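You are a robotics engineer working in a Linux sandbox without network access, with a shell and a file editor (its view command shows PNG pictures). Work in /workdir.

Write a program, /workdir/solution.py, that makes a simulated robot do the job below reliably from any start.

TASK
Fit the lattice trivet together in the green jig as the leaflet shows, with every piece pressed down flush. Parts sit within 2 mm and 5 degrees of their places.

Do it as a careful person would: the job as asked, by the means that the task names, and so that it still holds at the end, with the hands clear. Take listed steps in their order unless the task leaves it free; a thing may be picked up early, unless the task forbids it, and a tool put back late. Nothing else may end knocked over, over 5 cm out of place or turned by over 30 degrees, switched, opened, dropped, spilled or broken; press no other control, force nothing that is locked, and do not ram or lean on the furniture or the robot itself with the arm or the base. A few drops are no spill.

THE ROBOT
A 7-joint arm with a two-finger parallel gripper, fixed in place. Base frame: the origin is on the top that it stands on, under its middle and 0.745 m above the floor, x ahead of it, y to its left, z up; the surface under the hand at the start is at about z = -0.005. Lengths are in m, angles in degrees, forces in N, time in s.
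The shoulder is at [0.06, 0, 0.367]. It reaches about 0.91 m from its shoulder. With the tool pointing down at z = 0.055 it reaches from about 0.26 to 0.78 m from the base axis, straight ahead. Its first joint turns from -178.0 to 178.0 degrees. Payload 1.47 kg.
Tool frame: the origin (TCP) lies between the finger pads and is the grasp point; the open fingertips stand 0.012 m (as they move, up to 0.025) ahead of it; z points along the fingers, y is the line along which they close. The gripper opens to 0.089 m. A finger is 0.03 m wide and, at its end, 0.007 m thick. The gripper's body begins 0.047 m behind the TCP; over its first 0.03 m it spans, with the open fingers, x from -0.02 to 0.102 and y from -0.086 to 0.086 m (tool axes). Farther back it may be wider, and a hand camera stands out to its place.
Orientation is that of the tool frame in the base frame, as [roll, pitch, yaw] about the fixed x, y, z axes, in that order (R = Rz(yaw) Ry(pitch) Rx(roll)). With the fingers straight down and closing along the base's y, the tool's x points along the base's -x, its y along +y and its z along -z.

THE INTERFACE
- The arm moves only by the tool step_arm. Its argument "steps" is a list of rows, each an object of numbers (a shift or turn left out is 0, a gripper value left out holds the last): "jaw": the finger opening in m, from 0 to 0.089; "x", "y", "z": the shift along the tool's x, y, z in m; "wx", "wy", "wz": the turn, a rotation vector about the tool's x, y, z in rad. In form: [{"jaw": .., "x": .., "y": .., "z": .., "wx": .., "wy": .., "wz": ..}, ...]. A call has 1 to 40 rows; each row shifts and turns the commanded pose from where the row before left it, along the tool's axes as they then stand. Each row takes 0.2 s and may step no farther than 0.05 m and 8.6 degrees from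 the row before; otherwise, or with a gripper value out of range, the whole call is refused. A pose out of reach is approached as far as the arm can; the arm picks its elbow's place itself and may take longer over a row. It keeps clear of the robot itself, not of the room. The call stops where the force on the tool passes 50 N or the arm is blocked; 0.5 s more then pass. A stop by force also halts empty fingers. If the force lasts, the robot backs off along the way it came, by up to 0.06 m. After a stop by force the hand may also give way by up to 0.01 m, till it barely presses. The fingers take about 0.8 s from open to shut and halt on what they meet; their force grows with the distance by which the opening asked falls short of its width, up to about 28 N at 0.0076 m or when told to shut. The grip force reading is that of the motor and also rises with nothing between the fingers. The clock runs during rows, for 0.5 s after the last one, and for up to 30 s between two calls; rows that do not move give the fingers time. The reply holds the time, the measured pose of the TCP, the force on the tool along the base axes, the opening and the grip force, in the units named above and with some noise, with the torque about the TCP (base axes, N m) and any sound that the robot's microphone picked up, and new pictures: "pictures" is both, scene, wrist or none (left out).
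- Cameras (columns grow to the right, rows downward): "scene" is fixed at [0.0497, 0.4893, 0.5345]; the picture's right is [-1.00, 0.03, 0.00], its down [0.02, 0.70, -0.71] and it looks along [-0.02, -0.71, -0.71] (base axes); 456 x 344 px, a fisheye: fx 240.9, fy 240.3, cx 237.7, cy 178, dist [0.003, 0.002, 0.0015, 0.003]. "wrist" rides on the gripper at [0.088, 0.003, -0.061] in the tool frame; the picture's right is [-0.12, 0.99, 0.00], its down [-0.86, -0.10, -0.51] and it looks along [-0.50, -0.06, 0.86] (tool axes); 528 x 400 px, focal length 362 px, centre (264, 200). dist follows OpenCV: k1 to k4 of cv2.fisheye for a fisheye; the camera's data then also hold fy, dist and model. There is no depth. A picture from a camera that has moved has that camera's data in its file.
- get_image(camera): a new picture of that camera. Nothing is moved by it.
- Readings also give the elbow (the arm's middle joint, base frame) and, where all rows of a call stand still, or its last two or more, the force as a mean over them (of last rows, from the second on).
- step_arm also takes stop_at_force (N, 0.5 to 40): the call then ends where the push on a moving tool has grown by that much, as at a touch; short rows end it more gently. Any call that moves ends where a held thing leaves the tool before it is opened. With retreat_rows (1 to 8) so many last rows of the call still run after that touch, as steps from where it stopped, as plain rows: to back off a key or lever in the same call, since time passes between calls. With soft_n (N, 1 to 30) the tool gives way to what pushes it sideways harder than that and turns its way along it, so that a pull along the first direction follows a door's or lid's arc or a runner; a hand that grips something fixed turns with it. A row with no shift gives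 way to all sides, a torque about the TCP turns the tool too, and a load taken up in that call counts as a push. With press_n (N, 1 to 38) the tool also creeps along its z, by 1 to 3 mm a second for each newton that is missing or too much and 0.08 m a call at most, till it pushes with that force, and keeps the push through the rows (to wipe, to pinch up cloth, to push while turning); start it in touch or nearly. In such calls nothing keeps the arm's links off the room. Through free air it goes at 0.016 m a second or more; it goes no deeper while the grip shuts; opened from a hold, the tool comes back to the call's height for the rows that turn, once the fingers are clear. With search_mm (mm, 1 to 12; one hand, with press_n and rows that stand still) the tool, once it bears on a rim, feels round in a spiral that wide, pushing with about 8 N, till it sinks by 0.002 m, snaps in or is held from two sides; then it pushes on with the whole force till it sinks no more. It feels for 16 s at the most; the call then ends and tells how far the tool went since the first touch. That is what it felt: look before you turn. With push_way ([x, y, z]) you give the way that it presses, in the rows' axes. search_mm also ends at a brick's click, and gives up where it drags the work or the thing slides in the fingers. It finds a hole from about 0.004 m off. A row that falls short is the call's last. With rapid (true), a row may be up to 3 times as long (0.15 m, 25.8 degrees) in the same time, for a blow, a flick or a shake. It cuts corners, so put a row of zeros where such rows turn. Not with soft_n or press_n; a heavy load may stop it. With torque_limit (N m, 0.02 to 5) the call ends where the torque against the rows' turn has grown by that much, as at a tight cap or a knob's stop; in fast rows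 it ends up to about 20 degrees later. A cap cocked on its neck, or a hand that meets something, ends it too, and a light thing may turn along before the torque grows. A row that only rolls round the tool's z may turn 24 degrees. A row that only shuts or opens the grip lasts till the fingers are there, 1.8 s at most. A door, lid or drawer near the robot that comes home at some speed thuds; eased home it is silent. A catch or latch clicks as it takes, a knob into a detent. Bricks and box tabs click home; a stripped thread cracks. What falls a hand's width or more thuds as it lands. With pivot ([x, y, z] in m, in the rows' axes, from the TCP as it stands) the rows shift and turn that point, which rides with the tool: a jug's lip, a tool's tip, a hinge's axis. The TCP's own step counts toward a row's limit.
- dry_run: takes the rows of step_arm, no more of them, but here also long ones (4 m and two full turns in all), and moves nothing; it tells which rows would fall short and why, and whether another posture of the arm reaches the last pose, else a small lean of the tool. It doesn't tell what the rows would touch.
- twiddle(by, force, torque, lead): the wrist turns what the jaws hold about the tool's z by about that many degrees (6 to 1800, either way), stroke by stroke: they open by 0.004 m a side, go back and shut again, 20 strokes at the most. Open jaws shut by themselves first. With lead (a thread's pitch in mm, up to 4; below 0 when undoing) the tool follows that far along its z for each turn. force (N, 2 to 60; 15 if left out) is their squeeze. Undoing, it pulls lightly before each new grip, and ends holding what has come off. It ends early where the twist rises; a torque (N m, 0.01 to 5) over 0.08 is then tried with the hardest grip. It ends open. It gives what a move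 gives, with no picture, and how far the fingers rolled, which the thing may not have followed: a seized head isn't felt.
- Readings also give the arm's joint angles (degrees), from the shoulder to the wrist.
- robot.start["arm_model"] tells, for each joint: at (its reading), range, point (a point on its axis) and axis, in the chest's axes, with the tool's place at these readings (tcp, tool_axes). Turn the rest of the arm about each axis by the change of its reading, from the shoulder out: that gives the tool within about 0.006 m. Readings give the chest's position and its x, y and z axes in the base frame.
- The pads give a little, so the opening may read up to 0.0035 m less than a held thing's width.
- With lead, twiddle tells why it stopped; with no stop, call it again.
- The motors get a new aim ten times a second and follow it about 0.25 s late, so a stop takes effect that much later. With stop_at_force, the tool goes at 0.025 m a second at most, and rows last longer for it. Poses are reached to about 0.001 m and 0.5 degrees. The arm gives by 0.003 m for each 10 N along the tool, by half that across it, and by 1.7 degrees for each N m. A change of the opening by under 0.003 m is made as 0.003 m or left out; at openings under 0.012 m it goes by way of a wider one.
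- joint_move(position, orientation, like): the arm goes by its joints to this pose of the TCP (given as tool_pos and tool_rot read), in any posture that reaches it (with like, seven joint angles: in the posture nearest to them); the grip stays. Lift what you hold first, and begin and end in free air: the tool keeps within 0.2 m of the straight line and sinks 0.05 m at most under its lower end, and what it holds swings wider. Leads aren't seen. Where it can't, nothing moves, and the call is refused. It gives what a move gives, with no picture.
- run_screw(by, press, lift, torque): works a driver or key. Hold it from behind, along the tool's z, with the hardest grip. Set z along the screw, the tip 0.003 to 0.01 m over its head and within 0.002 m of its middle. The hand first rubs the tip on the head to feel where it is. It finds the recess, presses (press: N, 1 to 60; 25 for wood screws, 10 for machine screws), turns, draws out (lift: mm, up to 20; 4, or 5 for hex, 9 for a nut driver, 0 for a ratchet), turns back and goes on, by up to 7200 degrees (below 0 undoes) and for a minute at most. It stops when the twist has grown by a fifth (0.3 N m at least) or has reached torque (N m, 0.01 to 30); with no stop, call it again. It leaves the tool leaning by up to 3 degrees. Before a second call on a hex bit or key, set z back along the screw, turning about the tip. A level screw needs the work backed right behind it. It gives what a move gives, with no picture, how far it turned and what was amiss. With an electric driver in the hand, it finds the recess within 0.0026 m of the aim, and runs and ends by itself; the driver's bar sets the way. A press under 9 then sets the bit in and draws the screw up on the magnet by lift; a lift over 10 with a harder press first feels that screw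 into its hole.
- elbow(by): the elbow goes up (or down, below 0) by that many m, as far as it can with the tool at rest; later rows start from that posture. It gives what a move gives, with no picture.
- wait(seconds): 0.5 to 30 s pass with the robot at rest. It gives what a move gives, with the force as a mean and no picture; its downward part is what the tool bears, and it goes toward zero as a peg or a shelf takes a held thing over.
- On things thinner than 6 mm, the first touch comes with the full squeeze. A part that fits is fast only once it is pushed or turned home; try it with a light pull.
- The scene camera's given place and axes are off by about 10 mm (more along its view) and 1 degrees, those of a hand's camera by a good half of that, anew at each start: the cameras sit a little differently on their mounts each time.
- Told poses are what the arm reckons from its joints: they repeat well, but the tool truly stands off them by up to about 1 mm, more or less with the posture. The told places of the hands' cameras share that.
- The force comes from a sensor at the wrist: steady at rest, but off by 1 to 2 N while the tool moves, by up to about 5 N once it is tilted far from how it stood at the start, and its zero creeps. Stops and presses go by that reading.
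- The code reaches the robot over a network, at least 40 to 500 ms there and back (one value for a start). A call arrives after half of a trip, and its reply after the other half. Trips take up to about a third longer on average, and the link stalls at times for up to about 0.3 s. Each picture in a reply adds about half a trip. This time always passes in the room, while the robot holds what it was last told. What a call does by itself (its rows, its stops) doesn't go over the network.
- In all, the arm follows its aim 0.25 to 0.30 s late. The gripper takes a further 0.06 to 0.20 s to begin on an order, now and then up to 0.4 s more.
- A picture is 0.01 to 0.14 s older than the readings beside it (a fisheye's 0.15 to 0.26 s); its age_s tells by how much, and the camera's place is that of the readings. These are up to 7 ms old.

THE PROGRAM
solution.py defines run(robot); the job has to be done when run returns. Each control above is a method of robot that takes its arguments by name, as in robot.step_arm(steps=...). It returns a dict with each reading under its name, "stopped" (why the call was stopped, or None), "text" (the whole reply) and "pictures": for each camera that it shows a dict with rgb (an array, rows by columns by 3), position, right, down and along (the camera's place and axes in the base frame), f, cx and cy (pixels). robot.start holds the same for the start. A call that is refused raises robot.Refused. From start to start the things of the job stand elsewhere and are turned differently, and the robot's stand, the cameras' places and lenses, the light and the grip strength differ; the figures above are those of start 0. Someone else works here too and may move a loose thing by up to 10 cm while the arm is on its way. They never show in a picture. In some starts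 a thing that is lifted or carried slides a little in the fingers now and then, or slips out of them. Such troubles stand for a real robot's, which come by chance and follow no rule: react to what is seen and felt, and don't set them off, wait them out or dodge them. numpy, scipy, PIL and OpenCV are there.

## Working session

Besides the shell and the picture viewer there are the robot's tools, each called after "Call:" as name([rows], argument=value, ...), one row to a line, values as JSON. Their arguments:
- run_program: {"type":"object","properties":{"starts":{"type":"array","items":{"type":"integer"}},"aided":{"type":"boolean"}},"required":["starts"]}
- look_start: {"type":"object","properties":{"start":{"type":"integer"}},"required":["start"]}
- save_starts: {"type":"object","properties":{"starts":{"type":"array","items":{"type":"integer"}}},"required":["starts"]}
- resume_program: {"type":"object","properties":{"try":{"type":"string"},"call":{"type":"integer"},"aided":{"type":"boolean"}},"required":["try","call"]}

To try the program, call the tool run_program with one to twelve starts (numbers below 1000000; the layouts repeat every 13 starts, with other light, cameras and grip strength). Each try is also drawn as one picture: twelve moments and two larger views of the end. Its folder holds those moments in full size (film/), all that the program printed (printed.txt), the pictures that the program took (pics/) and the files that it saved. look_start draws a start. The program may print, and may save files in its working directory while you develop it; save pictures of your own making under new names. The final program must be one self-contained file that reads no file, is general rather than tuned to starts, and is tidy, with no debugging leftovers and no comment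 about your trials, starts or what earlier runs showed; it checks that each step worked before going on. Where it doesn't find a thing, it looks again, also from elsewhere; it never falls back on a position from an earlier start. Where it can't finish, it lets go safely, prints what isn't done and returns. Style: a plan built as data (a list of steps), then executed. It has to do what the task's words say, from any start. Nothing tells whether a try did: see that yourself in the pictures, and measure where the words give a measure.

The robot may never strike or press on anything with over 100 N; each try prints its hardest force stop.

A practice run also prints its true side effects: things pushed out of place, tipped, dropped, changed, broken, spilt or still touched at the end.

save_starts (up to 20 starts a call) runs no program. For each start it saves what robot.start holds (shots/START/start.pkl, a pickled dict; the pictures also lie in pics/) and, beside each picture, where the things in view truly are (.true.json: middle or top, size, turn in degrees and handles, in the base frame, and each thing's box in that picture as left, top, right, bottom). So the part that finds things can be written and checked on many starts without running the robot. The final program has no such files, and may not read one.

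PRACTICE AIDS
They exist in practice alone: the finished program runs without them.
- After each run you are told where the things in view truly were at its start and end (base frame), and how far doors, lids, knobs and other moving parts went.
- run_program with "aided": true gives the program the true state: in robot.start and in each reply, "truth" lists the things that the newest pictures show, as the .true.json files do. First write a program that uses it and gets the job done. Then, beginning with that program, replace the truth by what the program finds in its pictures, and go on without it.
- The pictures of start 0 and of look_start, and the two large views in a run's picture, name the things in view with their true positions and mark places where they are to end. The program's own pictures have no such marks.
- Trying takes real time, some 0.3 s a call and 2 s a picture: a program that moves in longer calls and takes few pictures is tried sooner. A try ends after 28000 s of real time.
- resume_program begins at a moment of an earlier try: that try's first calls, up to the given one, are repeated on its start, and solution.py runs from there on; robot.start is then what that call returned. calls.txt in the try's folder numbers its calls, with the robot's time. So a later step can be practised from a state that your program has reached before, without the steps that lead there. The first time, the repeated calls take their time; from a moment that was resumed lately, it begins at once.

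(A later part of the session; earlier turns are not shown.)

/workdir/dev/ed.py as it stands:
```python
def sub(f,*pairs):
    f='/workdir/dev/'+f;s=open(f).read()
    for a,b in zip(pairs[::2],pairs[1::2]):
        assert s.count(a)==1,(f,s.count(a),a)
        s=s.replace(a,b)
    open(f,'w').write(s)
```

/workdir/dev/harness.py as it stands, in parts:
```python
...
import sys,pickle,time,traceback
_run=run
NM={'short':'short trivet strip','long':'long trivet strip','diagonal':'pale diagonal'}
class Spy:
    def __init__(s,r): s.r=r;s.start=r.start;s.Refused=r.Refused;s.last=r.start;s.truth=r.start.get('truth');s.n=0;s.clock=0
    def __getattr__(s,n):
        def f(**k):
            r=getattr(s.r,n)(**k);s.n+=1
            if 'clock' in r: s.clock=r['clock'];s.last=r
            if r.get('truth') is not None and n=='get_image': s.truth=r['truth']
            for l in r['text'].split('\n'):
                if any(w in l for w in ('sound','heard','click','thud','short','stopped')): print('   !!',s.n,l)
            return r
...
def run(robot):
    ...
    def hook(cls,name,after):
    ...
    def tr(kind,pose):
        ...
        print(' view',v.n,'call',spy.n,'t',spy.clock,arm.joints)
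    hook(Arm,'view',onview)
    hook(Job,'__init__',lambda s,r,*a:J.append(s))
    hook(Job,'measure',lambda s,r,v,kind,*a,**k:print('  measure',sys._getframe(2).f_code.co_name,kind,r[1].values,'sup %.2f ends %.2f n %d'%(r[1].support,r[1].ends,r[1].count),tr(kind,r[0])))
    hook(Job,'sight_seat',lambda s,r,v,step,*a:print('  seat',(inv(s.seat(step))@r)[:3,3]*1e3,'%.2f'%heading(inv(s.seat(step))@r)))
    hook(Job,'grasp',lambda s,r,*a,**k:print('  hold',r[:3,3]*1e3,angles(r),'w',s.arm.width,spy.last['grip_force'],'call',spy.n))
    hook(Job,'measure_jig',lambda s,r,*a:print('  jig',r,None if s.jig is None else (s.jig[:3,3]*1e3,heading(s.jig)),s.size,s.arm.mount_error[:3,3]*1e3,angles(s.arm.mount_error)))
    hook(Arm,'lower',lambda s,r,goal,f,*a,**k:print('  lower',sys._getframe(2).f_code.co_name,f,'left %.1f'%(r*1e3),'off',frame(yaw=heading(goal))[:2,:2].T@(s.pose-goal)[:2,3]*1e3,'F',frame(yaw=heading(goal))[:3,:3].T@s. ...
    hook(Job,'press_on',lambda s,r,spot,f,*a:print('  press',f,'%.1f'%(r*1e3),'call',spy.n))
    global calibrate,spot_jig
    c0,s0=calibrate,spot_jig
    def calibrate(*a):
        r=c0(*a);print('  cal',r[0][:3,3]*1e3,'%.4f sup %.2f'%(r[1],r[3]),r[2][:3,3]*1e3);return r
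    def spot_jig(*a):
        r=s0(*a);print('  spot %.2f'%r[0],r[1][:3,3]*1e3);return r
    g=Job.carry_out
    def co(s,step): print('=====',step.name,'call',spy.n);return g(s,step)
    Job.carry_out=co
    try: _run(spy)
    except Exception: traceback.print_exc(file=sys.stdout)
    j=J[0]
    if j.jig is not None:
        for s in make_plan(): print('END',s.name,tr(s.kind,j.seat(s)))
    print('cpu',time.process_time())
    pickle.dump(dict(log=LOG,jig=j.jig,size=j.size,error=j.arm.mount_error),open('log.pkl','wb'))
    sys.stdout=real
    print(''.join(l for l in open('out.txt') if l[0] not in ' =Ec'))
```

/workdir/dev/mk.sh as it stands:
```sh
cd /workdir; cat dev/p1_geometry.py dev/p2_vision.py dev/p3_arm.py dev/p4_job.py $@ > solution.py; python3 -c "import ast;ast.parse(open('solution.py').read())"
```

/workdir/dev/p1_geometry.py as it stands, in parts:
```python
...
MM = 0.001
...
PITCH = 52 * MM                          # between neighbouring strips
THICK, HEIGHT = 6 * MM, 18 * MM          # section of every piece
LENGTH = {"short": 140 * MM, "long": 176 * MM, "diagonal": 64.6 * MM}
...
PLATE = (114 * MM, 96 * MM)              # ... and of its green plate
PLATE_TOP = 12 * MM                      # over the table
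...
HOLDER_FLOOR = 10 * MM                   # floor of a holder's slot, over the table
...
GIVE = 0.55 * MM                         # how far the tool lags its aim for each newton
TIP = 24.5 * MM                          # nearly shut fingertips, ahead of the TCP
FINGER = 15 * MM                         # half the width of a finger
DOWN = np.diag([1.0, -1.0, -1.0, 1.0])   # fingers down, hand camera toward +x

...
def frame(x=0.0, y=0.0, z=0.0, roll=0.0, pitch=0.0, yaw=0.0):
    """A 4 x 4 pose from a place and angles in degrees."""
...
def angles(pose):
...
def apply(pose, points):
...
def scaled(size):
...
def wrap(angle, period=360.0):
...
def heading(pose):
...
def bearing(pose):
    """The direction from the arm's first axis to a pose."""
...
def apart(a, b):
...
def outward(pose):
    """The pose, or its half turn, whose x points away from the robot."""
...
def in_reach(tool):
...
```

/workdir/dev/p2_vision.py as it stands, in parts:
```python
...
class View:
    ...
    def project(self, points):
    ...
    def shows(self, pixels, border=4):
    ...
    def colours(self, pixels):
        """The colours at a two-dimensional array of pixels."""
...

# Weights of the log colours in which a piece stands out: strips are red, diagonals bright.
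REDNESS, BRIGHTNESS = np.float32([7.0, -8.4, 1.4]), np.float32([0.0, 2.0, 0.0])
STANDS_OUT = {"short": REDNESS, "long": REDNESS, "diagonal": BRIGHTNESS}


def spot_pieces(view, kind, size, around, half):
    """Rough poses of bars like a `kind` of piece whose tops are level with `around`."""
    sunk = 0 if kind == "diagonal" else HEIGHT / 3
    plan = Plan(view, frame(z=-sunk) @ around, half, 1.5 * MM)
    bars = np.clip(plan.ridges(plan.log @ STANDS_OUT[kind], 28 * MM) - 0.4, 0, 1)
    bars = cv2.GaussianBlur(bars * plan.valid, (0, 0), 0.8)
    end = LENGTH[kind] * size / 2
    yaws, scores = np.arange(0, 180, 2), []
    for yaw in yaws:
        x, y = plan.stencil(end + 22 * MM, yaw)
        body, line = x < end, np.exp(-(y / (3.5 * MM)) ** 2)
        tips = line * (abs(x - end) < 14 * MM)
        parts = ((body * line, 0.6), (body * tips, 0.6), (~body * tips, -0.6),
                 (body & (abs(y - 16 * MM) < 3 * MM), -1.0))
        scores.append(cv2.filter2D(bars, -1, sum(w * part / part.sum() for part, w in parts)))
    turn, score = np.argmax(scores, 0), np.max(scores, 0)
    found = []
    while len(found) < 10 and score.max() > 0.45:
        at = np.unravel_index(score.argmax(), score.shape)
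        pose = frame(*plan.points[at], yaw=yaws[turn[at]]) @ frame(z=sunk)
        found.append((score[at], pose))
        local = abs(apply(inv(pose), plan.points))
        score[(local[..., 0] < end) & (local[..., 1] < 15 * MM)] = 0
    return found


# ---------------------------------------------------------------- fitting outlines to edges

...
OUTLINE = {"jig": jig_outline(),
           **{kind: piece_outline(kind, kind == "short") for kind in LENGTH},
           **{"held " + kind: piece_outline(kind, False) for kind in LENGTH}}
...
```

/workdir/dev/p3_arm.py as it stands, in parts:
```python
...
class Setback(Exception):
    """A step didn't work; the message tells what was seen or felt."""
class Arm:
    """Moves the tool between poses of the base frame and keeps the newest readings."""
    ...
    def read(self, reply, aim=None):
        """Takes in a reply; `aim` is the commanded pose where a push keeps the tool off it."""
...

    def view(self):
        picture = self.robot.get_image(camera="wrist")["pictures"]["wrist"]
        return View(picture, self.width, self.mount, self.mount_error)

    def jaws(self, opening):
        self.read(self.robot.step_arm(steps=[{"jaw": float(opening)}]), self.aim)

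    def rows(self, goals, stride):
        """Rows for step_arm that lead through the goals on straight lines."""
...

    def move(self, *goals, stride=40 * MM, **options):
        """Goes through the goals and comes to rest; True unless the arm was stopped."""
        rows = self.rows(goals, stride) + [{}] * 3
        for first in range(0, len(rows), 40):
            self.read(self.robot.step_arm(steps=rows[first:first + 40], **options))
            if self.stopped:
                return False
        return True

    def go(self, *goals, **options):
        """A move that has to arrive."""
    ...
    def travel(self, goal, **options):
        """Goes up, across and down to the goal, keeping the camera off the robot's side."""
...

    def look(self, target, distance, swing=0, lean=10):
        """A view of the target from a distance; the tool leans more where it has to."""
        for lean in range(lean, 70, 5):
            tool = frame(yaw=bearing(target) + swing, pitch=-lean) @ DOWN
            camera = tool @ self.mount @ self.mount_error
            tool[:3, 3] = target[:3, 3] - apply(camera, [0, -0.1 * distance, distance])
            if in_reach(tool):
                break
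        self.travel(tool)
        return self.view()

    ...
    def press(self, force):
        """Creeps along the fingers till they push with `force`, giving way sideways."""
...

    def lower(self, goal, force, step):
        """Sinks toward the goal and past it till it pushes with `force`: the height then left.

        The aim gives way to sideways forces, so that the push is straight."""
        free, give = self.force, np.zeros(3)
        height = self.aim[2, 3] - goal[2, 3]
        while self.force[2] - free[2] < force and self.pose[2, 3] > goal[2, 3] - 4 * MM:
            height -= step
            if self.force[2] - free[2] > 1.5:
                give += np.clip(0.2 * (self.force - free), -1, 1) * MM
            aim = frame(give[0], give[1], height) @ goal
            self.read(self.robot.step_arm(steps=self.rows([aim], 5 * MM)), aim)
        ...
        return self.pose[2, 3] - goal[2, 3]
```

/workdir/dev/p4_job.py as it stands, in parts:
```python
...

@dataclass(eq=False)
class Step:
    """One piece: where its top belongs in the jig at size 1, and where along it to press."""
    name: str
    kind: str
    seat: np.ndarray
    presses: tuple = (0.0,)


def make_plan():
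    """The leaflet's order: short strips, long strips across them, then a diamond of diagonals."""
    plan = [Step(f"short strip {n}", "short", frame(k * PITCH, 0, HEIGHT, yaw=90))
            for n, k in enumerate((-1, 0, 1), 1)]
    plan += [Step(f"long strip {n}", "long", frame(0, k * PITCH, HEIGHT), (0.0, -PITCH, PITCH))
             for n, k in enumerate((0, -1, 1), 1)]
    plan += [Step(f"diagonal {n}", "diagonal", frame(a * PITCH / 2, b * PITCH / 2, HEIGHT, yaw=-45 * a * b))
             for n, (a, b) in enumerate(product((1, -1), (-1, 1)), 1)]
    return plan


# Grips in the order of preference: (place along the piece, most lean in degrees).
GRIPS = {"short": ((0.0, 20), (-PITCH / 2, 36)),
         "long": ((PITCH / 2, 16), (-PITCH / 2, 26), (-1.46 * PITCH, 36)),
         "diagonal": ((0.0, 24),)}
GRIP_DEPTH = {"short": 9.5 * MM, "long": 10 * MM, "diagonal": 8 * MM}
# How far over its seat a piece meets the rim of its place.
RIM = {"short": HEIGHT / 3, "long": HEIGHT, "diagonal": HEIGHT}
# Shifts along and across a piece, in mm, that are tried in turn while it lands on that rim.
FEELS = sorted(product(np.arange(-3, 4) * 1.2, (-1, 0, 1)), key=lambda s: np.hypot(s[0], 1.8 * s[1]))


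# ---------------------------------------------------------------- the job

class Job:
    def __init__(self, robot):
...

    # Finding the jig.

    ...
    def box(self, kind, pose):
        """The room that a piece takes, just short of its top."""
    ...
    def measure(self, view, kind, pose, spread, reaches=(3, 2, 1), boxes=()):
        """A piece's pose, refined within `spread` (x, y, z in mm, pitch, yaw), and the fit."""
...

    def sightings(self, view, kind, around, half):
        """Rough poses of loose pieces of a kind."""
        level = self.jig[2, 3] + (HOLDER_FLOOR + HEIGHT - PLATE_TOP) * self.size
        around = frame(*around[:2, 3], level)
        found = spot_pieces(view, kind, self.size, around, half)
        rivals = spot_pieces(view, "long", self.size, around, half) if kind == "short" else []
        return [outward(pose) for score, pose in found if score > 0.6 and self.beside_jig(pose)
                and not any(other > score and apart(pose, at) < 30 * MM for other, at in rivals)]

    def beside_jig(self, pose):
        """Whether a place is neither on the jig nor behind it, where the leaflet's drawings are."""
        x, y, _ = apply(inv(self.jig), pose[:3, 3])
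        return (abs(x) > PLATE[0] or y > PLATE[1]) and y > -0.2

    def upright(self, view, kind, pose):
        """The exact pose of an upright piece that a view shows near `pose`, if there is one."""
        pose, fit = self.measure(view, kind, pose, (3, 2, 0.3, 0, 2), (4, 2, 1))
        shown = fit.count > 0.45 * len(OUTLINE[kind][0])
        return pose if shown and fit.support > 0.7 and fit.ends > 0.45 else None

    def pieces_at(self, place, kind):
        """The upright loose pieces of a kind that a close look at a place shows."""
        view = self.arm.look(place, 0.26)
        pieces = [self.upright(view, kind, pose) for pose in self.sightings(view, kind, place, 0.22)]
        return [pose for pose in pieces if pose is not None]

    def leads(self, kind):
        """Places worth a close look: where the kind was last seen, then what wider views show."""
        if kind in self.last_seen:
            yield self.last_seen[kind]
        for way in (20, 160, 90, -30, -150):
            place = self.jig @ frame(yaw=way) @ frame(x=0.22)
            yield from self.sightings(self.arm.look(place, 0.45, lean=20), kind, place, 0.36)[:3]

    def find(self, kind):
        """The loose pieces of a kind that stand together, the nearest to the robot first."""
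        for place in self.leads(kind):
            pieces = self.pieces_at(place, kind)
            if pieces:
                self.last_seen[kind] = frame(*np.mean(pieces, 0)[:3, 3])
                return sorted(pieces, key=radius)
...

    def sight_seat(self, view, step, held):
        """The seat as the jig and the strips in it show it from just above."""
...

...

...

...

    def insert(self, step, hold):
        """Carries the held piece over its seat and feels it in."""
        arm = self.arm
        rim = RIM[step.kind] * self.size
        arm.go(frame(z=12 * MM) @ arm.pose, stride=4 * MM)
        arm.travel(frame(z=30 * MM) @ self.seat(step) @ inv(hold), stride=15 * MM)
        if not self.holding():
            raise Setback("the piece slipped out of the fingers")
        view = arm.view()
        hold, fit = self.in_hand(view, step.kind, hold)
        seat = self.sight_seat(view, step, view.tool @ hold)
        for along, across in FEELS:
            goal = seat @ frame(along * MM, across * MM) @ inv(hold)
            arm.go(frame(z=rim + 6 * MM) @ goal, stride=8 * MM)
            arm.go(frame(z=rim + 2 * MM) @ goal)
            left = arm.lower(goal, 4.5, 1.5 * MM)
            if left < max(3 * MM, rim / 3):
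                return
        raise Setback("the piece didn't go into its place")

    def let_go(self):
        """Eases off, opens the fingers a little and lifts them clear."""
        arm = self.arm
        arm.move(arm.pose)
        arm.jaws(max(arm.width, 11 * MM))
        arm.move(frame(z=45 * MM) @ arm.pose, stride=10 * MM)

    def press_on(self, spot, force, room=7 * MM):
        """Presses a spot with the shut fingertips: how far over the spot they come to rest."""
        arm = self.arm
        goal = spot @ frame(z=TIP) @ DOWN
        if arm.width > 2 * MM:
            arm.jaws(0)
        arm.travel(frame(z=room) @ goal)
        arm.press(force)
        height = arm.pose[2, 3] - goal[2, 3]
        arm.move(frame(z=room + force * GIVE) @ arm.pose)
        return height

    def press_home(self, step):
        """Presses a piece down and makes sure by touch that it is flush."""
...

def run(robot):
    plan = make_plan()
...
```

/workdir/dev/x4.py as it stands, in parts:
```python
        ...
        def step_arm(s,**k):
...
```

View /tmp/m.png

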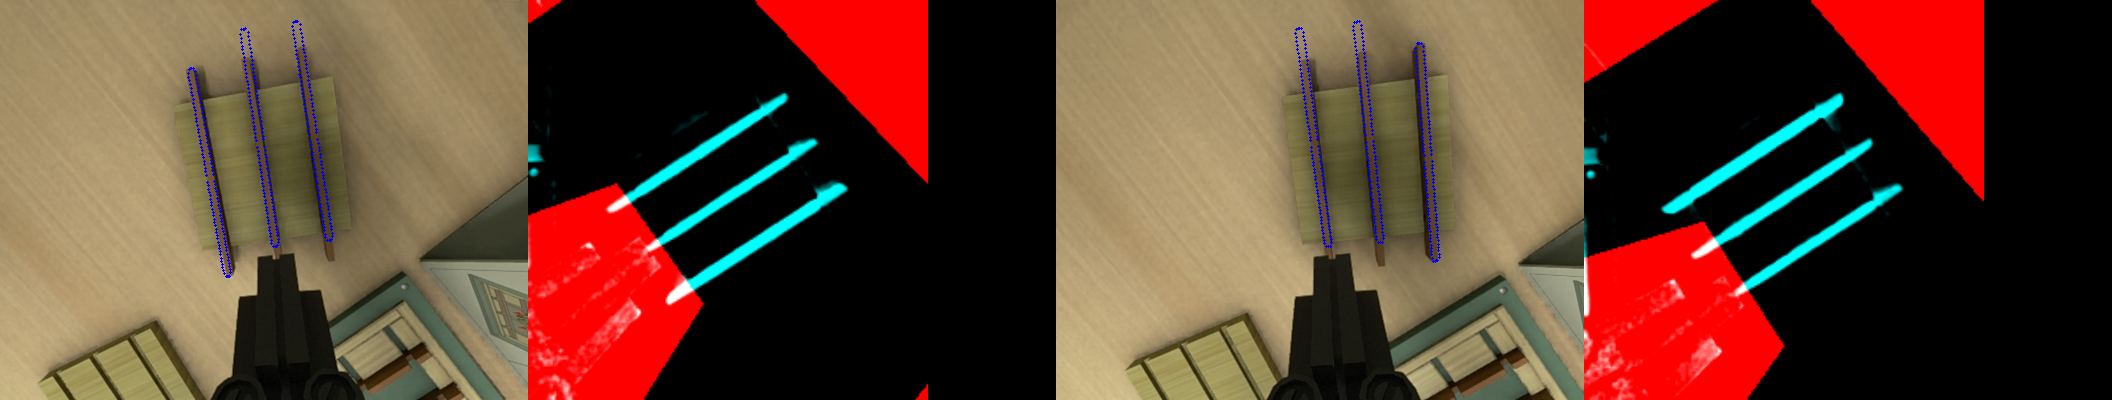

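```bash
cd /workdir; mkdir -p dev/old/v19; cp dev/p?_*.py dev/harness.py dev/old/v19/; cat > /tmp/e.py <<'EOF'
exec(open('/workdir/dev/ed.py').read())
sub('p2_vision.py',
'''# Weights of the log colours in which a piece stands out: strips are red, diagonals bright.
REDNESS, BRIGHTNESS = np.float32([7.0, -8.4, 1.4]), np.float32([0.0, 2.0, 0.0])
STANDS_OUT = {"short": REDNESS, "long": REDNESS, "diagonal": BRIGHTNESS}
''','''# Weights of the log colours in which a piece stands out: strips are dark red, diagonals pale.
DARK_RED, PALE = np.float32([7.0, -9.4, 1.4]), np.float32([0.0, 2.0, 0.0])
STANDS_OUT = {"short": DARK_RED, "long": DARK_RED, "diagonal": PALE}
''',
'score.max() > 0.45','score.max() > 0.62',
'''# ---------------------------------------------------------------- fitting outlines''',
'''def notched_side(view, kind, size, face):
    """Toward which side, +1 or -1 in y, the notches of a strip open that lies flat near `face`."""
    length, width = round(LENGTH[kind] / MM), round(HEIGHT / MM)
    x, y = np.meshgrid(np.arange(length + 30) - length / 2 - 14.5, np.arange(width + 16) - width / 2 - 7.5)
    points = apply(face @ scaled(size * MM), np.stack([x, y, 0 * x], -1))
    red = np.log(view.colours(view.project(points)) + 8) @ DARK_RED
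    x, y = x[4:-4, 11:-11], y[4:-4, 11:-11]
    body = (abs(x) < length / 2) & (abs(y) < width / 2)
    notches = abs(wrap(x * MM, PITCH)) < THICK / 2
    scores = {side: cv2.matchTemplate(red, np.float32(body & ~(notches & (side * y > 0))),
                                      cv2.TM_CCOEFF_NORMED).max() for side in (-1, 1)}
    side = max(scores, key=scores.get)
    return side if scores[side] > 0.6 else None


def arrivals(before, after, colour, level):
    """A map of the pixels of `after` where something of a colour has come to since `before`."""
    rows, columns = np.indices(after.rgb.shape[:2])
    rays = np.dstack([(np.dstack([columns, rows]) - after.middle) / after.focal, 0 * rows + 1])
    rays, eye = rays @ after.camera[:3, :3].T, after.camera[:3, 3]
    pixels = before.project(eye + rays * (level - eye[2]) / rays[..., 2:])
    old, new = [np.log(cv2.GaussianBlur(rgb, (0, 0), 1.0) + 8) for rgb in (before.colours(pixels), after.rgb)]
    change = np.clip(100 * (new - old) + 128, 0, 255).astype(np.uint8)
    change = norm(change - cv2.medianBlur(change, 61).astype(np.float32), axis=2) / 100
    shade = (new - colour).mean(2)
    tint = norm(new - colour - shade[..., None], axis=2)
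    alike = np.exp(-(tint / 0.2) ** 2 - (shade / 0.9) ** 4)
    found = np.float32(np.clip(change / 0.04 - 1, 0, 1) * alike * before.shows(pixels, 0))
    return cv2.morphologyEx(found, cv2.MORPH_OPEN, np.ones((3, 3)))


def spot_stray(pairs, colour, length, table):
    """The middle and axis of a piece that lies somewhere new in pairs of views (before, after)."""
    steps, heights = np.arange(-0.3, 0.3, 2 * MM), np.arange(0, 46 * MM, 2 * MM)
    points = np.stack(np.meshgrid(steps, steps, heights), -1) + table[:3, 3]
    room = np.zeros(points.shape[:3])
    for before, after in pairs:
        found = cv2.GaussianBlur(arrivals(before, after, colour, table[2, 3] + HEIGHT), (0, 0), 3.5)
        pixels = np.float32(after.project(points)).reshape(len(steps), -1, 2)
        room += cv2.remap(found, pixels, None, cv2.INTER_LINEAR).reshape(room.shape) / len(pairs)
    best = room.max(2)
    count, labels = cv2.connectedComponents(np.uint8(best > max(0.15, 0.6 * best.max())))
    if count < 2:
        return None
    blob = labels == 1 + np.bincount(labels.ravel(), best.ravel())[1:].argmax()
    ridge, weights = points[blob, room.argmax(2)[blob]], best[blob] ** 4
    middle = np.average(ridge, 0, weights)
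    way = np.linalg.eigh(np.cov(ridge[:, :2].T, aweights=weights))[1][:, 1]
    along = (ridge - middle)[:, :2] @ way
    if np.ptp(along) < 0.4 * length:
        return None
    slope = np.polyfit(along, ridge[:, 2], 1, w=np.sqrt(weights))[0]
    return outward(frame(*middle, 0, -np.degrees(np.arctan(slope)), np.degrees(np.arctan2(way[1], way[0]))))


# ---------------------------------------------------------------- fitting outlines''')

sub('p3_arm.py',
'''    def view(self):
        picture''','''    def view(self):
        """A picture, taken once the tool stands still."""
        for _ in range(8):
            before = self.pose
            self.read(self.robot.step_arm(steps=[{}]))
            if norm(apply(self.pose - before, 0.2 * np.eye(3)), axis=1).max() < 0.8 * MM:
                break
        picture''',
'''    def move(self, *goals, stride=40 * MM, **options):
        """Goes through the goals and comes to rest; True unless the arm was stopped."""
        rows = self.rows(goals, stride) + [{}] * 3
''','''    def move(self, *goals, stride=40 * MM, jaw=None, **options):
        """Goes through the goals and comes to rest; True unless the arm was stopped."""
        rows = self.rows(goals, stride) + [{}] * 3
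        if jaw is not None:
            rows[0]["jaw"] = float(jaw)
''',
'''    def look(self, target, distance, swing=0, lean=10):''','''    def look(self, target, distance, swing=0, lean=10, roll=0):''',
'''            tool = frame(yaw=bearing(target) + swing, pitch=-lean) @ DOWN
''','''            tool = frame(yaw=bearing(target) + swing, roll=roll) @ frame(pitch=-lean) @ DOWN
''',
'''        self.travel(tool)
''','''        self.travel(tool, jaw=WIDE_OPEN)
''')
s=open('/workdir/dev/p3_arm.py').read()
s=s[:s.index('    def lower(')]+'''    def lower(self, goal, force, home=np.inf):
        """Sinks toward the goal and past it till it pushes with `force`: the height then left.

        The aim gives way to sideways forces. Higher than `home` it taps a few times more,
        so that a chamfer can lead it in."""
        free, give, taps = self.force, np.zeros(3), 0
        height = self.aim[2, 3] - goal[2, 3]
        while True:
            push, left = self.force - free, self.pose[2, 3] - goal[2, 3]
            taps += push[2] > force
            if left < -4 * MM or taps > 3 or push[2] > force and left < home:
                return left
            if push[2] > 1.5 or taps:
                give += np.clip(0.2 * push, -1, 1) * MM
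            height += 1.5 * MM if push[2] > force else -1.5 * MM
            aim = frame(give[0], give[1], height) @ goal
            self.read(self.robot.step_arm(steps=self.rows([aim], 5 * MM)), aim)
            if self.stopped or self.pose[2, 3] - aim[2, 3] > 30 * MM:
                raise Setback(f"the arm didn't sink: {self.stopped}")


'''
open('/workdir/dev/p3_arm.py','w').write(s)
sub('p1_geometry.py','''DOWN = np.diag''','''WIDE_OPEN = 88 * MM
DOWN = np.diag''')
EOF
python3 /tmp/e.py
python3 - <<'EOF'
s=open('/workdir/dev/p4_job.py').read()
head=s[:s.index('# Grips in the order')].replace('(0.0, -PITCH, PITCH))','(PITCH / 2, -PITCH / 2))')
jig=s[s.index('    # Finding the jig.'):s.index('    def sightings(')]
sight=s[s.index('    def sight_seat('):s.index('    def insert(')]
new=head+'''@dataclass
class Handling:
    grips: tuple    # (place along the piece, most lean in degrees), the best first
    depth: float    # of the fingertips under its top
    rim: float      # how far over its seat it meets the rim of its place
    home: float     # how far over its seat it is surely in
    push: float     # the force that feels it in
    hop: float      # how far it is lifted between two tries


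HANDLING = {
    "short": Handling(((0.0, 20), (-PITCH / 2, 36)), 9.5 * MM, 6 * MM, 2.8 * MM, 4.5, 8 * MM),
    "long": Handling(((PITCH / 2, 16), (-PITCH / 2, 26), (-1.46 * PITCH, 36)), 10 * MM, HEIGHT, 6 * MM, 7, 4 * MM),
    "diagonal": Handling(((0.0, 24),), 8 * MM, HEIGHT, 9 * MM, 4.5, 8 * MM),
}
# Shifts along and across a piece, in mm, that are tried in turn while it lands on the rim.
FEELS = [(0, 0)] + sorted(product(np.arange(-2, 3) * 1.2, (-1, 0, 1)), key=lambda s: np.hypot(s[0], 1.8 * s[1]))
# The lean and roll of the tool for three views that together tell heights.
SURVEY = ((36, -22), (0, 0), (36, 22))
ATTEMPTS = 8


# ---------------------------------------------------------------- the job

class Job:
    def __init__(self, robot):
        self.arm = Arm(robot)
        self.jig, self.size = None, 1.0
        self.done = []
        self.last_seen, self.colour = {}, {}
        self.holder_drawn = False
        self.before = None

'''+jig+'''    def sightings(self, view, kind, around, half):
        """Rough poses of pieces of a kind that stand in a holder."""
        level = self.jig[2, 3] + (HOLDER_FLOOR + HEIGHT - PLATE_TOP) * self.size
        around = frame(*around[:2, 3], level)
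        found = spot_pieces(view, kind, self.size, around, half)
        rivals = spot_pieces(view, "long", self.size, around, half) if kind == "short" else []
        return [outward(pose) for score, pose in found if self.beside_jig(pose)
                and not any(other > score and apart(pose, at) < 30 * MM for other, at in rivals)]

    def beside_jig(self, pose):
        """Whether a place is neither on the jig nor behind it, where the leaflet's drawings are."""
        x, y, _ = apply(inv(self.jig), pose[:3, 3])
        return (abs(x) > PLATE[0] or y > PLATE[1]) and y > -0.2

    def upright(self, view, kind, pose):
        """The exact pose of an upright piece that a view shows near `pose`, if there is one."""
        pose, fit = self.measure(view, kind, pose, (3, 2, 0.3, 0, 2), (5, 3, 2, 1))
        if fit.count < 0.45 * len(OUTLINE[kind][0]) or fit.support < 0.7 or fit.ends < 0.45:
            return None
        spine = apply(pose, np.outer(np.linspace(-0.4, 0.4, 21), [LENGTH[kind], 0, 0]))
        self.colour[kind] = np.log(np.median(view.colours(view.project(spine)[None])[0], 0) + 8)
        return pose

    def leads(self, kind):
        """Places worth a close look: where the kind was last seen, then what wider views show."""
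        if kind in self.last_seen:
            yield self.last_seen[kind]
        for way in (20, 160, 90, -30, -150):
            place = self.jig @ frame(yaw=way) @ frame(x=0.22)
            yield from self.sightings(self.arm.look(place, 0.45, lean=20), kind, place, 0.36)[:3]

    def find(self, kind):
        """The loose pieces of a kind that stand together, the nearest to the robot first."""
        for place in self.leads(kind):
            view = self.arm.look(place, 0.26)
            pieces = [self.upright(view, kind, pose) for pose in self.sightings(view, kind, place, 0.22)]
            pieces = [pose for pose in pieces if pose is not None]
            if pieces:
                self.last_seen[kind] = frame(*np.mean(pieces, 0)[:3, 3])
                return sorted(pieces, key=radius)
        raise Setback("no such piece was found")

    # Handling a piece.

    def grip(self, piece, grips, depth):
        """The tool's pose, in a piece's frame, for the first of the grips that is in reach."""
        for along, most in grips:
            for lean in range(0, most + 1, 2):
                tips = FINGER * np.sin(np.radians(lean)) - depth * self.size
                grip = frame(along * self.size, 0, tips, pitch=-lean) @ DOWN @ frame(z=-TIP)
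                if in_reach(piece @ grip):
                    return grip
        raise Setback("the piece is out of reach")

    def holding(self, width=THICK):
        return abs(self.arm.width - width * self.size) < 3 * MM

    def grasp(self, kind, piece):
        """Shuts the fingers on an upright piece: its pose in the tool's frame."""
        arm = self.arm
        grip = self.grip(piece, HANDLING[kind].grips, HANDLING[kind].depth)
        arm.travel(frame(z=45 * MM) @ piece @ grip, jaw=28 * MM)
        piece, fit = self.measure(arm.view(), kind, piece, (3, 2, 0.3, 0, 2))
        if fit.support < 0.6 or fit.ends < 0.3:
            raise Setback("the piece isn't where it was seen")
        arm.go(frame(z=16 * MM) @ piece @ grip)
        arm.go(piece @ grip, stride=4 * MM, stop_at_force=6)
        arm.jaws(0)
        if not self.holding():
            raise Setback(f"the fingers shut to {arm.width / MM:.1f} mm")
        hold = inv(arm.pose) @ piece
        return frame(hold[0, 3], 0, hold[2, 3], 180, angles(hold)[1], 0)

    def let_go(self):
        """Eases off, opens the fingers a little and lifts them clear."""
        arm = self.arm
        arm.move(arm.pose)
        arm.jaws(np.clip(arm.width + 5.5 * MM, 11 * MM, WIDE_OPEN))
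        arm.move(frame(z=45 * MM) @ arm.pose, stride=10 * MM)

    def draw_holder(self, strips):
        """Draws the long strips' holder a little nearer, by its nearest strip."""
        self.grasp("long", strips[0])
        self.holder_drawn = True
        middle = self.last_seen["long"]
        turn = np.clip(wrap(bearing(middle) - heading(strips[0])) / 4, -16, 16)
        self.last_seen["long"] = frame(*self.jig[:3, 1] * 32 * MM) @ middle
        self.arm.move(self.last_seen["long"] @ frame(yaw=turn) @ inv(middle) @ self.arm.pose,
                      stride=3 * MM, stop_at_force=10)
        self.let_go()

    def take_new(self, kind):
        """Grasps the next piece in its holder, having noted how things look before it moves."""
        pieces = self.find(kind)
        easy = frame(-PITCH / 2, pitch=-16) @ DOWN @ frame(z=-TIP)
        if kind == "long" and not self.holder_drawn and not in_reach(pieces[-1] @ easy):
            self.draw_holder(pieces)
            pieces = self.find(kind)
        bench = self.bench(0, 0)
        area = frame(*(0.45 * pieces[0] + 0.35 * self.jig + 0.2 * bench)[:2, 3], bench[2, 3])
        views = self.survey(area)
        hold = self.grasp(kind, pieces[0])
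        self.before = area, views
        return hold

'''+sight+'''    def insert(self, step, hold):
        """Carries the held piece over its seat and feels it in."""
        arm, how = self.arm, HANDLING[step.kind]
        over = frame(z=28 * MM) @ self.seat(step) @ inv(hold)
        arm.go(frame(z=12 * MM) @ arm.pose, stride=4 * MM)
        arm.travel(over, stride=25 * MM)
        view = arm.view()
        if not self.holding():
            raise Setback("the piece slipped out of the fingers")
        held, _ = self.measure(view, "held " + step.kind, view.tool @ hold, (0, 0.3, 0, 0, 0.2), (2, 1))
        hold, seat = inv(view.tool) @ held, self.sight_seat(view, step, held)
        arm.go(frame(z=how.rim * self.size + 5 * MM) @ seat @ inv(hold), stride=8 * MM)

        def feel(along, across, home):
            goal = seat @ frame(along * MM, across * MM) @ inv(hold)
            arm.go(frame(z=arm.pose[2, 3] - goal[2, 3] - 1.2 * MM) @ goal)
            return arm.lower(goal, how.push, home)

        slid = 0.0
        for tries, shift in enumerate(FEELS):
            if feel(*shift, how.home + slid) < how.home + slid:
                return
            arm.go(frame(z=how.hop + MM) @ arm.pose, stride=4 * MM)
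            if step.kind == "short" and not tries:
                # The slot is shallow, so a touch on its rim must tell how far the strip has slid.
                slid = max(0.0, feel(0, 10, np.inf) - how.rim * self.size)
                arm.go(frame(z=5 * MM) @ arm.pose)
        self.set_down(hold, self.bench(30 * MM, HEIGHT))
        raise Setback("the piece didn't go into its place")

    def press_on(self, spot, force, room=7 * MM):
        """Presses a spot with the shut fingertips: how far over the spot they come to rest."""
        arm = self.arm
        goal = spot @ frame(z=TIP) @ DOWN
        if arm.width > 2 * MM:
            arm.jaws(0)
        arm.travel(frame(z=room) @ goal)
        arm.press(force)
        height = arm.pose[2, 3] - goal[2, 3]
        arm.move(frame(z=room + force * GIVE) @ arm.pose)
        return height

    def press_home(self, step):
        """Presses a piece down and makes sure by touch that it is flush."""
        for along in step.presses:
            spot = self.seat(step) @ frame(x=along * self.size)
            height = self.press_on(spot, 20)
            if height > MM:
                height = self.press_on(spot, 36)
            if not -2.5 * MM < height < 1.5 * MM:
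                raise Setback(f"its top is {height / MM:+.1f} mm off flush")

    def seated(self, view, step):
        boxes = [self.box(s.kind, self.seat(s)) for s in self.done if s is not step]
        seat = self.seat(step)
        piece, fit = self.measure(view, step.kind, seat, (2, 1, 0.5, 0.5, 1), (2, 1), boxes)
        return fit.support > (0.45 if step.kind == "diagonal" else 0.72) and apart(piece, seat) < 2.5 * MM

    # Getting back a piece that has fallen.

    def bench(self, gap, height):
        """A place over the bare table, before the side of the jig's plate that faces the robot."""
        return self.jig @ frame(0, (PLATE[1] + gap) * self.size, (height - PLATE_TOP) * self.size)

    def survey(self, area):
        return [self.arm.look(area, 0.5, 0, lean, roll) for lean, roll in SURVEY]

    def find_stray(self, kind):
        area, views = self.before
        return spot_stray(list(zip(views, self.survey(area))), self.colour[kind], LENGTH[kind] * self.size, area)

    def pinch(self, piece, places=(0.0,), opening=32 * MM):
        """Grips a piece on whatever face it lies, at the first place along it with room for the fingers."""
        arm = self.arm
        for along in places:
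            spot = frame(*apply(piece, [along, 0, 0]), yaw=heading(piece))
            goal = spot @ self.grip(spot, ((0.0, 36),), 0)
            arm.travel(frame(z=self.jig[2, 3] + 36 * MM - spot[2, 3]) @ goal, jaw=opening)
            touched = not arm.move(frame(z=-4 * MM) @ goal, stride=2.5 * MM, stop_at_force=4)
            if arm.pose[2, 3] - goal[2, 3] < MM + FINGER * abs(piece[2, 0]):
                if touched:
                    arm.move(frame(z=1.1 * MM) @ arm.pose)
                arm.jaws(0)
                if not self.holding() and not self.holding(HEIGHT):
                    raise Setback(f"the fingers shut to {arm.width / MM:.1f} mm")
                return inv(arm.pose) @ piece
        raise Setback("there is no room for the fingers beside it")

    def set_down(self, hold, place, lift=44 * MM):
        """Lifts the held piece, carries it over a place on the table and lets it go there."""
        arm = self.arm
        goal = place @ inv(hold)
        arm.go(frame(z=max(goal[2, 3] + lift - arm.pose[2, 3], lift / 2)) @ arm.pose, stride=4 * MM, stop_at_force=8)
        arm.travel(frame(z=10 * MM) @ goal, stride=20 * MM)
        arm.lower(goal, 2)
        self.let_go()

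    def tip_up(self):
        """Pushes a flat piece against the plate's side and rolls it up on edge with the fingertips."""
        arm = self.arm
        behind = self.bench(58 * MM, 0)
        tips = frame(z=self.press_on(behind, 4) + 2 * MM + TIP) @ behind @ DOWN
        arm.go(tips)
        if arm.move(tips @ frame(y=40 * MM), stride=2 * MM, stop_at_force=4):
            raise Setback("the piece wasn't felt against the plate")
        width, turns = HEIGHT * self.size, np.radians(np.arange(0, 86, 7))
        inward = width - (width - 1.2 * MM) * np.cos(turns) - (THICK - 2 * MM) * np.sin(turns)
        upward = (width - 2 * MM) * np.sin(turns) + 2 * MM * (np.cos(turns) - 1)
        arm.move(*[arm.pose @ frame(0, y, -z) for y, z in zip(inward, upward)], stride=1.5 * MM)
        arm.move(frame(z=30 * MM) @ arm.pose, stride=3 * MM)

    def take_stray(self, kind, stray):
        """Brings a fallen piece to the bare table, stands it up there and grasps it anew."""
        arm = self.arm
        places = np.array([0, -0.25, 0.25, -0.43, 0.43]) * LENGTH[kind]
        hold = self.pinch(stray, places)
        if self.holding(HEIGHT):
            flat = self.bench(30 * MM, THICK / 2)
            self.set_down(hold, flat)
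            if kind != "diagonal":
                side = notched_side(arm.look(flat, 0.24, lean=20), kind, self.size, self.bench(30 * MM, THICK))
                if side is None:
                    raise Setback("the piece isn't seen where it was laid")
                # The edge toward the plate ends at the bottom. The wrist needs two grips for a half turn.
                if (side > 0) != (kind == "short"):
                    turned = self.bench(72 * MM, THICK / 2) @ frame(yaw=30)
                    self.set_down(self.pinch(flat), turned @ frame(yaw=180))
                    self.set_down(self.pinch(turned), flat, 10 * MM)
            self.tip_up()
            hold = self.pinch(self.bench(THICK / 2, 14 * MM), opening=14 * MM) @ frame(z=-5 * MM)
        self.set_down(hold, self.bench(30 * MM, HEIGHT / 2))
        top = self.bench(30 * MM, HEIGHT)
        piece = self.upright(arm.look(top, 0.24), kind, top)
        if piece is None:
            raise Setback("the piece isn't seen standing on the table")
        return self.grasp(kind, piece)

    # A whole step.

    def fit_piece(self, step):
        stray = self.find_stray(step.kind) if self.before else None
        self.insert(step, self.take_new(step.kind) if stray is None else self.take_stray(step.kind, stray))
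        self.let_go()
        if not self.seated(self.arm.view(), step):
            raise Setback("it isn't seen in its place")

    def carry_out(self, step):
        self.before = None
        for _ in range(ATTEMPTS):
            try:
                if not (self.before and self.seated(self.arm.look(self.seat(step), 0.2, lean=20), step)):
                    self.fit_piece(step)
                self.press_home(step)
            except Setback as setback:
                print(f"{step.name}: {setback}")
                self.let_go()
            else:
                self.done.append(step)
                return
        raise Setback(f"{step.name} couldn't be fitted")


'''+s[s.index('def run(robot)'):]
open('/workdir/dev/p4_job.py','w').write(new)
EOF
cat > /tmp/e.py <<'EOF'
exec(open('/workdir/dev/ed.py').read())
sub('harness.py',
'''_run=run
''','''_run=run
#CONF
''',
'''            r=getattr(s.r,n)(**k);s.n+=1
''','''            cut=False
            if n=='step_arm' and s.drop is not None and sys._getframe(3).f_code.co_name=='travel' and sys._getframe(4).f_code.co_name=='insert':
                st=[dict(x) for x in k['steps']];i=int(s.drop*(len(st)-1));st[i]['jaw']=0.02;k['steps']=st[:i+3];print('   INJECT',s.drop,'call',s.n);s.drop=None;cut=True
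            r=getattr(s.r,n)(**k);s.n+=1
            if cut: r['stopped']='injected drop'
''',
's.n=0;s.clock=0','s.n=0;s.clock=0;s.drop=None',
"""print('   !!',s.n,l)""","""print('   !!',s.n,l[:110])""",
'''    hook(Job,'press_on',''','''    hook(Arm,'press',lambda s,r,f:print('  pressF',f,s.force))
    hook(Job,'pinch',lambda s,r,*a,**k:print('  pinch',r[:3,3]*1e3,angles(r),'w',s.arm.width,'call',spy.n))
    hook(Job,'tip_up',lambda s,r:print('  tipped call',spy.n))
    EXTRA=[]
    def onstray(s,r,kind):
        EXTRA.append(dict(kind=kind,area=s.before[0],before=[v.n for v in s.before[1]],after=list(range(len(LOG)-len(SURVEY),len(LOG))),colour=s.colour[kind],done=len(s.done)))
        print('  stray',None if r is None else ((inv(s.jig)@r)[:3,3]*1e3,angles(inv(s.jig)@r),tr(kind,r@frame(z=9*MM*s.size))))
    hook(Job,'find_stray',onstray)
    hook(Job,'press_on',''',
'''    def co(s,step): print('=====',step.name,'call',spy.n);return g(s,step)
''','''    rng=np.random.default_rng(int(robot.start['pictures']['wrist']['rgb'].sum())+SEED)
    def co(s,step):
        k=len(s.done)
        if k>=LAST: return
        print('=====',step.name,'call',spy.n);u=rng.random();spy.drop=u if k in DROPS else None;return g(s,step)
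''',
'dict(log=LOG,','dict(log=LOG,extra=EXTRA,',
'''    global calibrate,spot_jig
''','''    global calibrate,spot_jig,notched_side
    n0=notched_side
    def notched_side(*a):
        r=n0(*a);print('  side',r);return r
''')
EOF
python3 /tmp/e.py; cat > dev/mkd.sh <<'EOF'
cd /workdir; sed "s/^#CONF/SEED=0;LAST=10;DROPS=();$1/" dev/harness.py > /tmp/h.py; sh dev/mk.sh /tmp/h.py
EOF
sh dev/mkd.sh "LAST=1;DROPS=(0,);ATTEMPTS=3"
```

```text
(no output)
```

Call:
run_program(starts=[6,11,4], aided=true)

```text
start 6: the program ran to its end; ended at 140 s after 88 calls; force stops 0; side effects: none; picture: runs/020_start6/film.png
truly, at the start (base frame, m): short trivet strip middle [0.594, -0.237, 0.012], turned -161.0 degrees; long trivet strip middle [0.656, -0.481, 0.012], turned -9.0 degrees; short trivet strip middle [0.609, -0.282, 0.012], turned -161.0 degrees; long trivet strip middle [0.648, -0.528, 0.012], turned -9.0 degrees; short trivet strip middle [0.625, -0.327, 0.012], turned -161.0 degrees; long trivet strip middle [0.64, -0.575, 0.012], turned -9.0 degrees; pale diagonal middle [0.188, -0.278, 0.012], turned 171.0 degrees; pale diagonal middle [0.182, -0.325, 0.012], turned -8.0 degrees; pale diagonal middle [0.176, -0.372, 0.012], turned -8.0 degrees; pale diagonal middle [0.169, -0.419, 0.012], turned -8.0 degrees; short strip holder middle [0.609, -0.282, 0.0], turned -161.0 degrees
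truly, at the end (base frame, m): short trivet strip middle [0.594, -0.237, 0.012], turned -161.0 degrees; long trivet strip middle [0.656, -0.481, 0.012], turned -9.0 degrees; short trivet strip middle [0.609, -0.282, 0.012], turned -161.0 degrees; long trivet strip middle [0.648, -0.528, 0.012], turned -9.0 degrees; short trivet strip middle [0.625, -0.327, 0.012], turned -161.0 degrees; long trivet strip middle [0.64, -0.575, 0.012], turned -9.0 degrees; pale diagonal middle [0.188, -0.278, 0.012], turned 171.0 degrees; pale diagonal middle [0.182, -0.325, 0.012], turned -8.0 degrees; pale diagonal middle [0.176, -0.372, 0.012], turned -8.0 degrees; pale diagonal middle [0.169, -0.419, 0.012], turned -8.0 degrees; short strip holder middle [0.609, -0.282, 0.0], turned -161.0 degrees; long strip holder middle [0.648, -0.528, 0.0], turned 171.0 degrees
short strip 1: the piece isn't where it was seen
short strip 1: the piece isn't where it was seen
short strip 1: the piece isn't where it was seen
Stopped: short strip 1 couldn't be fitted. Not done: short strip 1, short strip 2, short strip 3, long strip 1, long strip 2, long strip 3, diagonal 1, diagonal 2, diagonal 3, diagonal 4.

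start 11: the program ran to its end; ended at 190 s after 109 calls; force stops 0; side effects: none; picture: runs/020_start11/film.png
truly, at the start (base frame, m): short trivet strip middle [0.69, -0.039, 0.015], turned 161.0 degrees; long trivet strip middle [0.732, -0.312, 0.015], turned 20.0 degrees; short trivet strip middle [0.675, -0.083, 0.015], turned 161.0 degrees; long trivet strip middle [0.748, -0.355, 0.015], turned 20.0 degrees; short trivet strip middle [0.652, -0.123, 0.015], turned 162.0 degrees; long trivet strip middle [0.764, -0.398, 0.015], turned 20.0 degrees; pale diagonal middle [0.263, -0.281, 0.015], turned 7.0 degrees; pale diagonal middle [0.269, -0.326, 0.015], turned 7.0 degrees; pale diagonal middle [0.275, -0.372, 0.015], turned 7.0 degrees; pale diagonal middle [0.28, -0.418, 0.015], turned 7.0 degrees; diagonal holder middle [0.272, -0.349, 0.004], turned -173.0 degrees; leaflet middle [0.469, -0.549, 0.123], turned -173.0 degrees; worn sleeve middle [0.059, -0.304, 0.032], turned -169.0 degrees
truly, at the end (base frame, m): short trivet strip middle [0.691, -0.039, 0.015], turned 161.0 degrees; long trivet strip middle [0.732, -0.312, 0.015], turned 20.0 degrees; short trivet strip middle [0.676, -0.082, 0.015], turned 161.0 degrees; long trivet strip middle [0.748, -0.355, 0.015], turned 20.0 degrees; short trivet strip middle [0.446, -0.328, 0.017], turned 96.0 degrees; long trivet strip middle [0.764, -0.398, 0.015], turned 20.0 degrees; pale diagonal middle [0.263, -0.281, 0.015], turned 7.0 degrees; pale diagonal middle [0.269, -0.326, 0.015], turned 7.0 degrees; pale diagonal middle [0.275, -0.372, 0.015], turned 7.0 degrees; pale diagonal middle [0.28, -0.418, 0.015], turned 7.0 degrees; leaflet middle [0.469, -0.549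, 0.123], turned -173.0 degrees; diagonal holder middle [0.272, -0.349, 0.004], turned -173.0 degrees; long strip holder middle [0.748, -0.355, 0.004], turned -160.0 degrees; short strip holder middle [0.676, -0.082, 0.004], turned 161.0 degrees; worn sleeve middle [0.059, -0.304, 0.032], turned -169.0 degrees
short strip 1: the arm stopped: injected drop
The trivet is fitted together and pressed flush.

start 4: the program ran to its end; ended at 303 s after 158 calls; force stops 0; side effects: none; picture: runs/020_start4/film.png
truly, at the start (base frame, m): short trivet strip middle [0.163, 0.613, 0.017], turned -76.0 degrees; long trivet strip middle [0.406, 0.678, 0.017], turned 77.0 degrees; short trivet strip middle [0.205, 0.623, 0.017], turned -76.0 degrees; long trivet strip middle [0.448, 0.668, 0.017], turned 77.0 degrees; short trivet strip middle [0.247, 0.633, 0.017], turned -76.0 degrees; long trivet strip middle [0.49, 0.658, 0.017], turned 77.0 degrees; pale diagonal middle [0.188, 0.207, 0.017], turned 76.0 degrees; pale diagonal middle [0.23, 0.197, 0.017], turned 76.0 degrees; pale diagonal middle [0.272, 0.187, 0.017], turned 76.0 degrees; pale diagonal middle [0.314, 0.177, 0.017], turned 76.0 degrees; leaflet middle [0.576, 0.354, 0.122], turned -96.0 degrees; diagonal holder middle [0.251, 0.192, 0.007], turned -104.0 degrees; short strip holder middle [0.205, 0.623, 0.007], turned -76.0 degrees; long strip holder middle [0.448, 0.668, 0.007], turned -103.0 degrees
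truly, at the end (base frame, m): short trivet strip middle [0.266, 0.419, 0.002], turned 88.0 degrees; long trivet strip middle [0.406, 0.678, 0.017], turned 77.0 degrees; short trivet strip middle [0.205, 0.623, 0.017], turned -76.0 degrees; long trivet strip middle [0.448, 0.668, 0.017], turned 77.0 degrees; short trivet strip middle [0.245, 0.636, 0.017], turned -76.0 degrees; long trivet strip middle [0.49, 0.658, 0.017], turned 77.0 degrees; pale diagonal middle [0.188, 0.207, 0.017], turned 76.0 degrees; pale diagonal middle [0.23, 0.197, 0.017], turned 76.0 degrees; pale diagonal middle [0.272, 0.187, 0.017], turned 76.0 degrees; pale diagonal middle [0.314, 0.177, 0.017], turned 76.0 degrees; short strip holder middle [0.205, 0.623, 0.007], turned -76.0 degrees; long strip holder middle [0.448, 0.668, 0.007], turned -103.0 degrees; diagonal holder middle [0.251, 0.192, 0.007], turned -104.0 degrees; leaflet middle [0.576, 0.354, 0.122], turned -96.0 degrees
short strip 1: the arm stopped: injected drop
short strip 1: the fingers shut to 0.0 mm
short strip 1: there is no room for the fingers beside it
Stopped: short strip 1 couldn't be fitted. Not done: short strip 1, short strip 2, short strip 3, long strip 1, long strip 2, long strip 3, diagonal 1, diagonal 2, diagonal 3, diagonal 4.
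```

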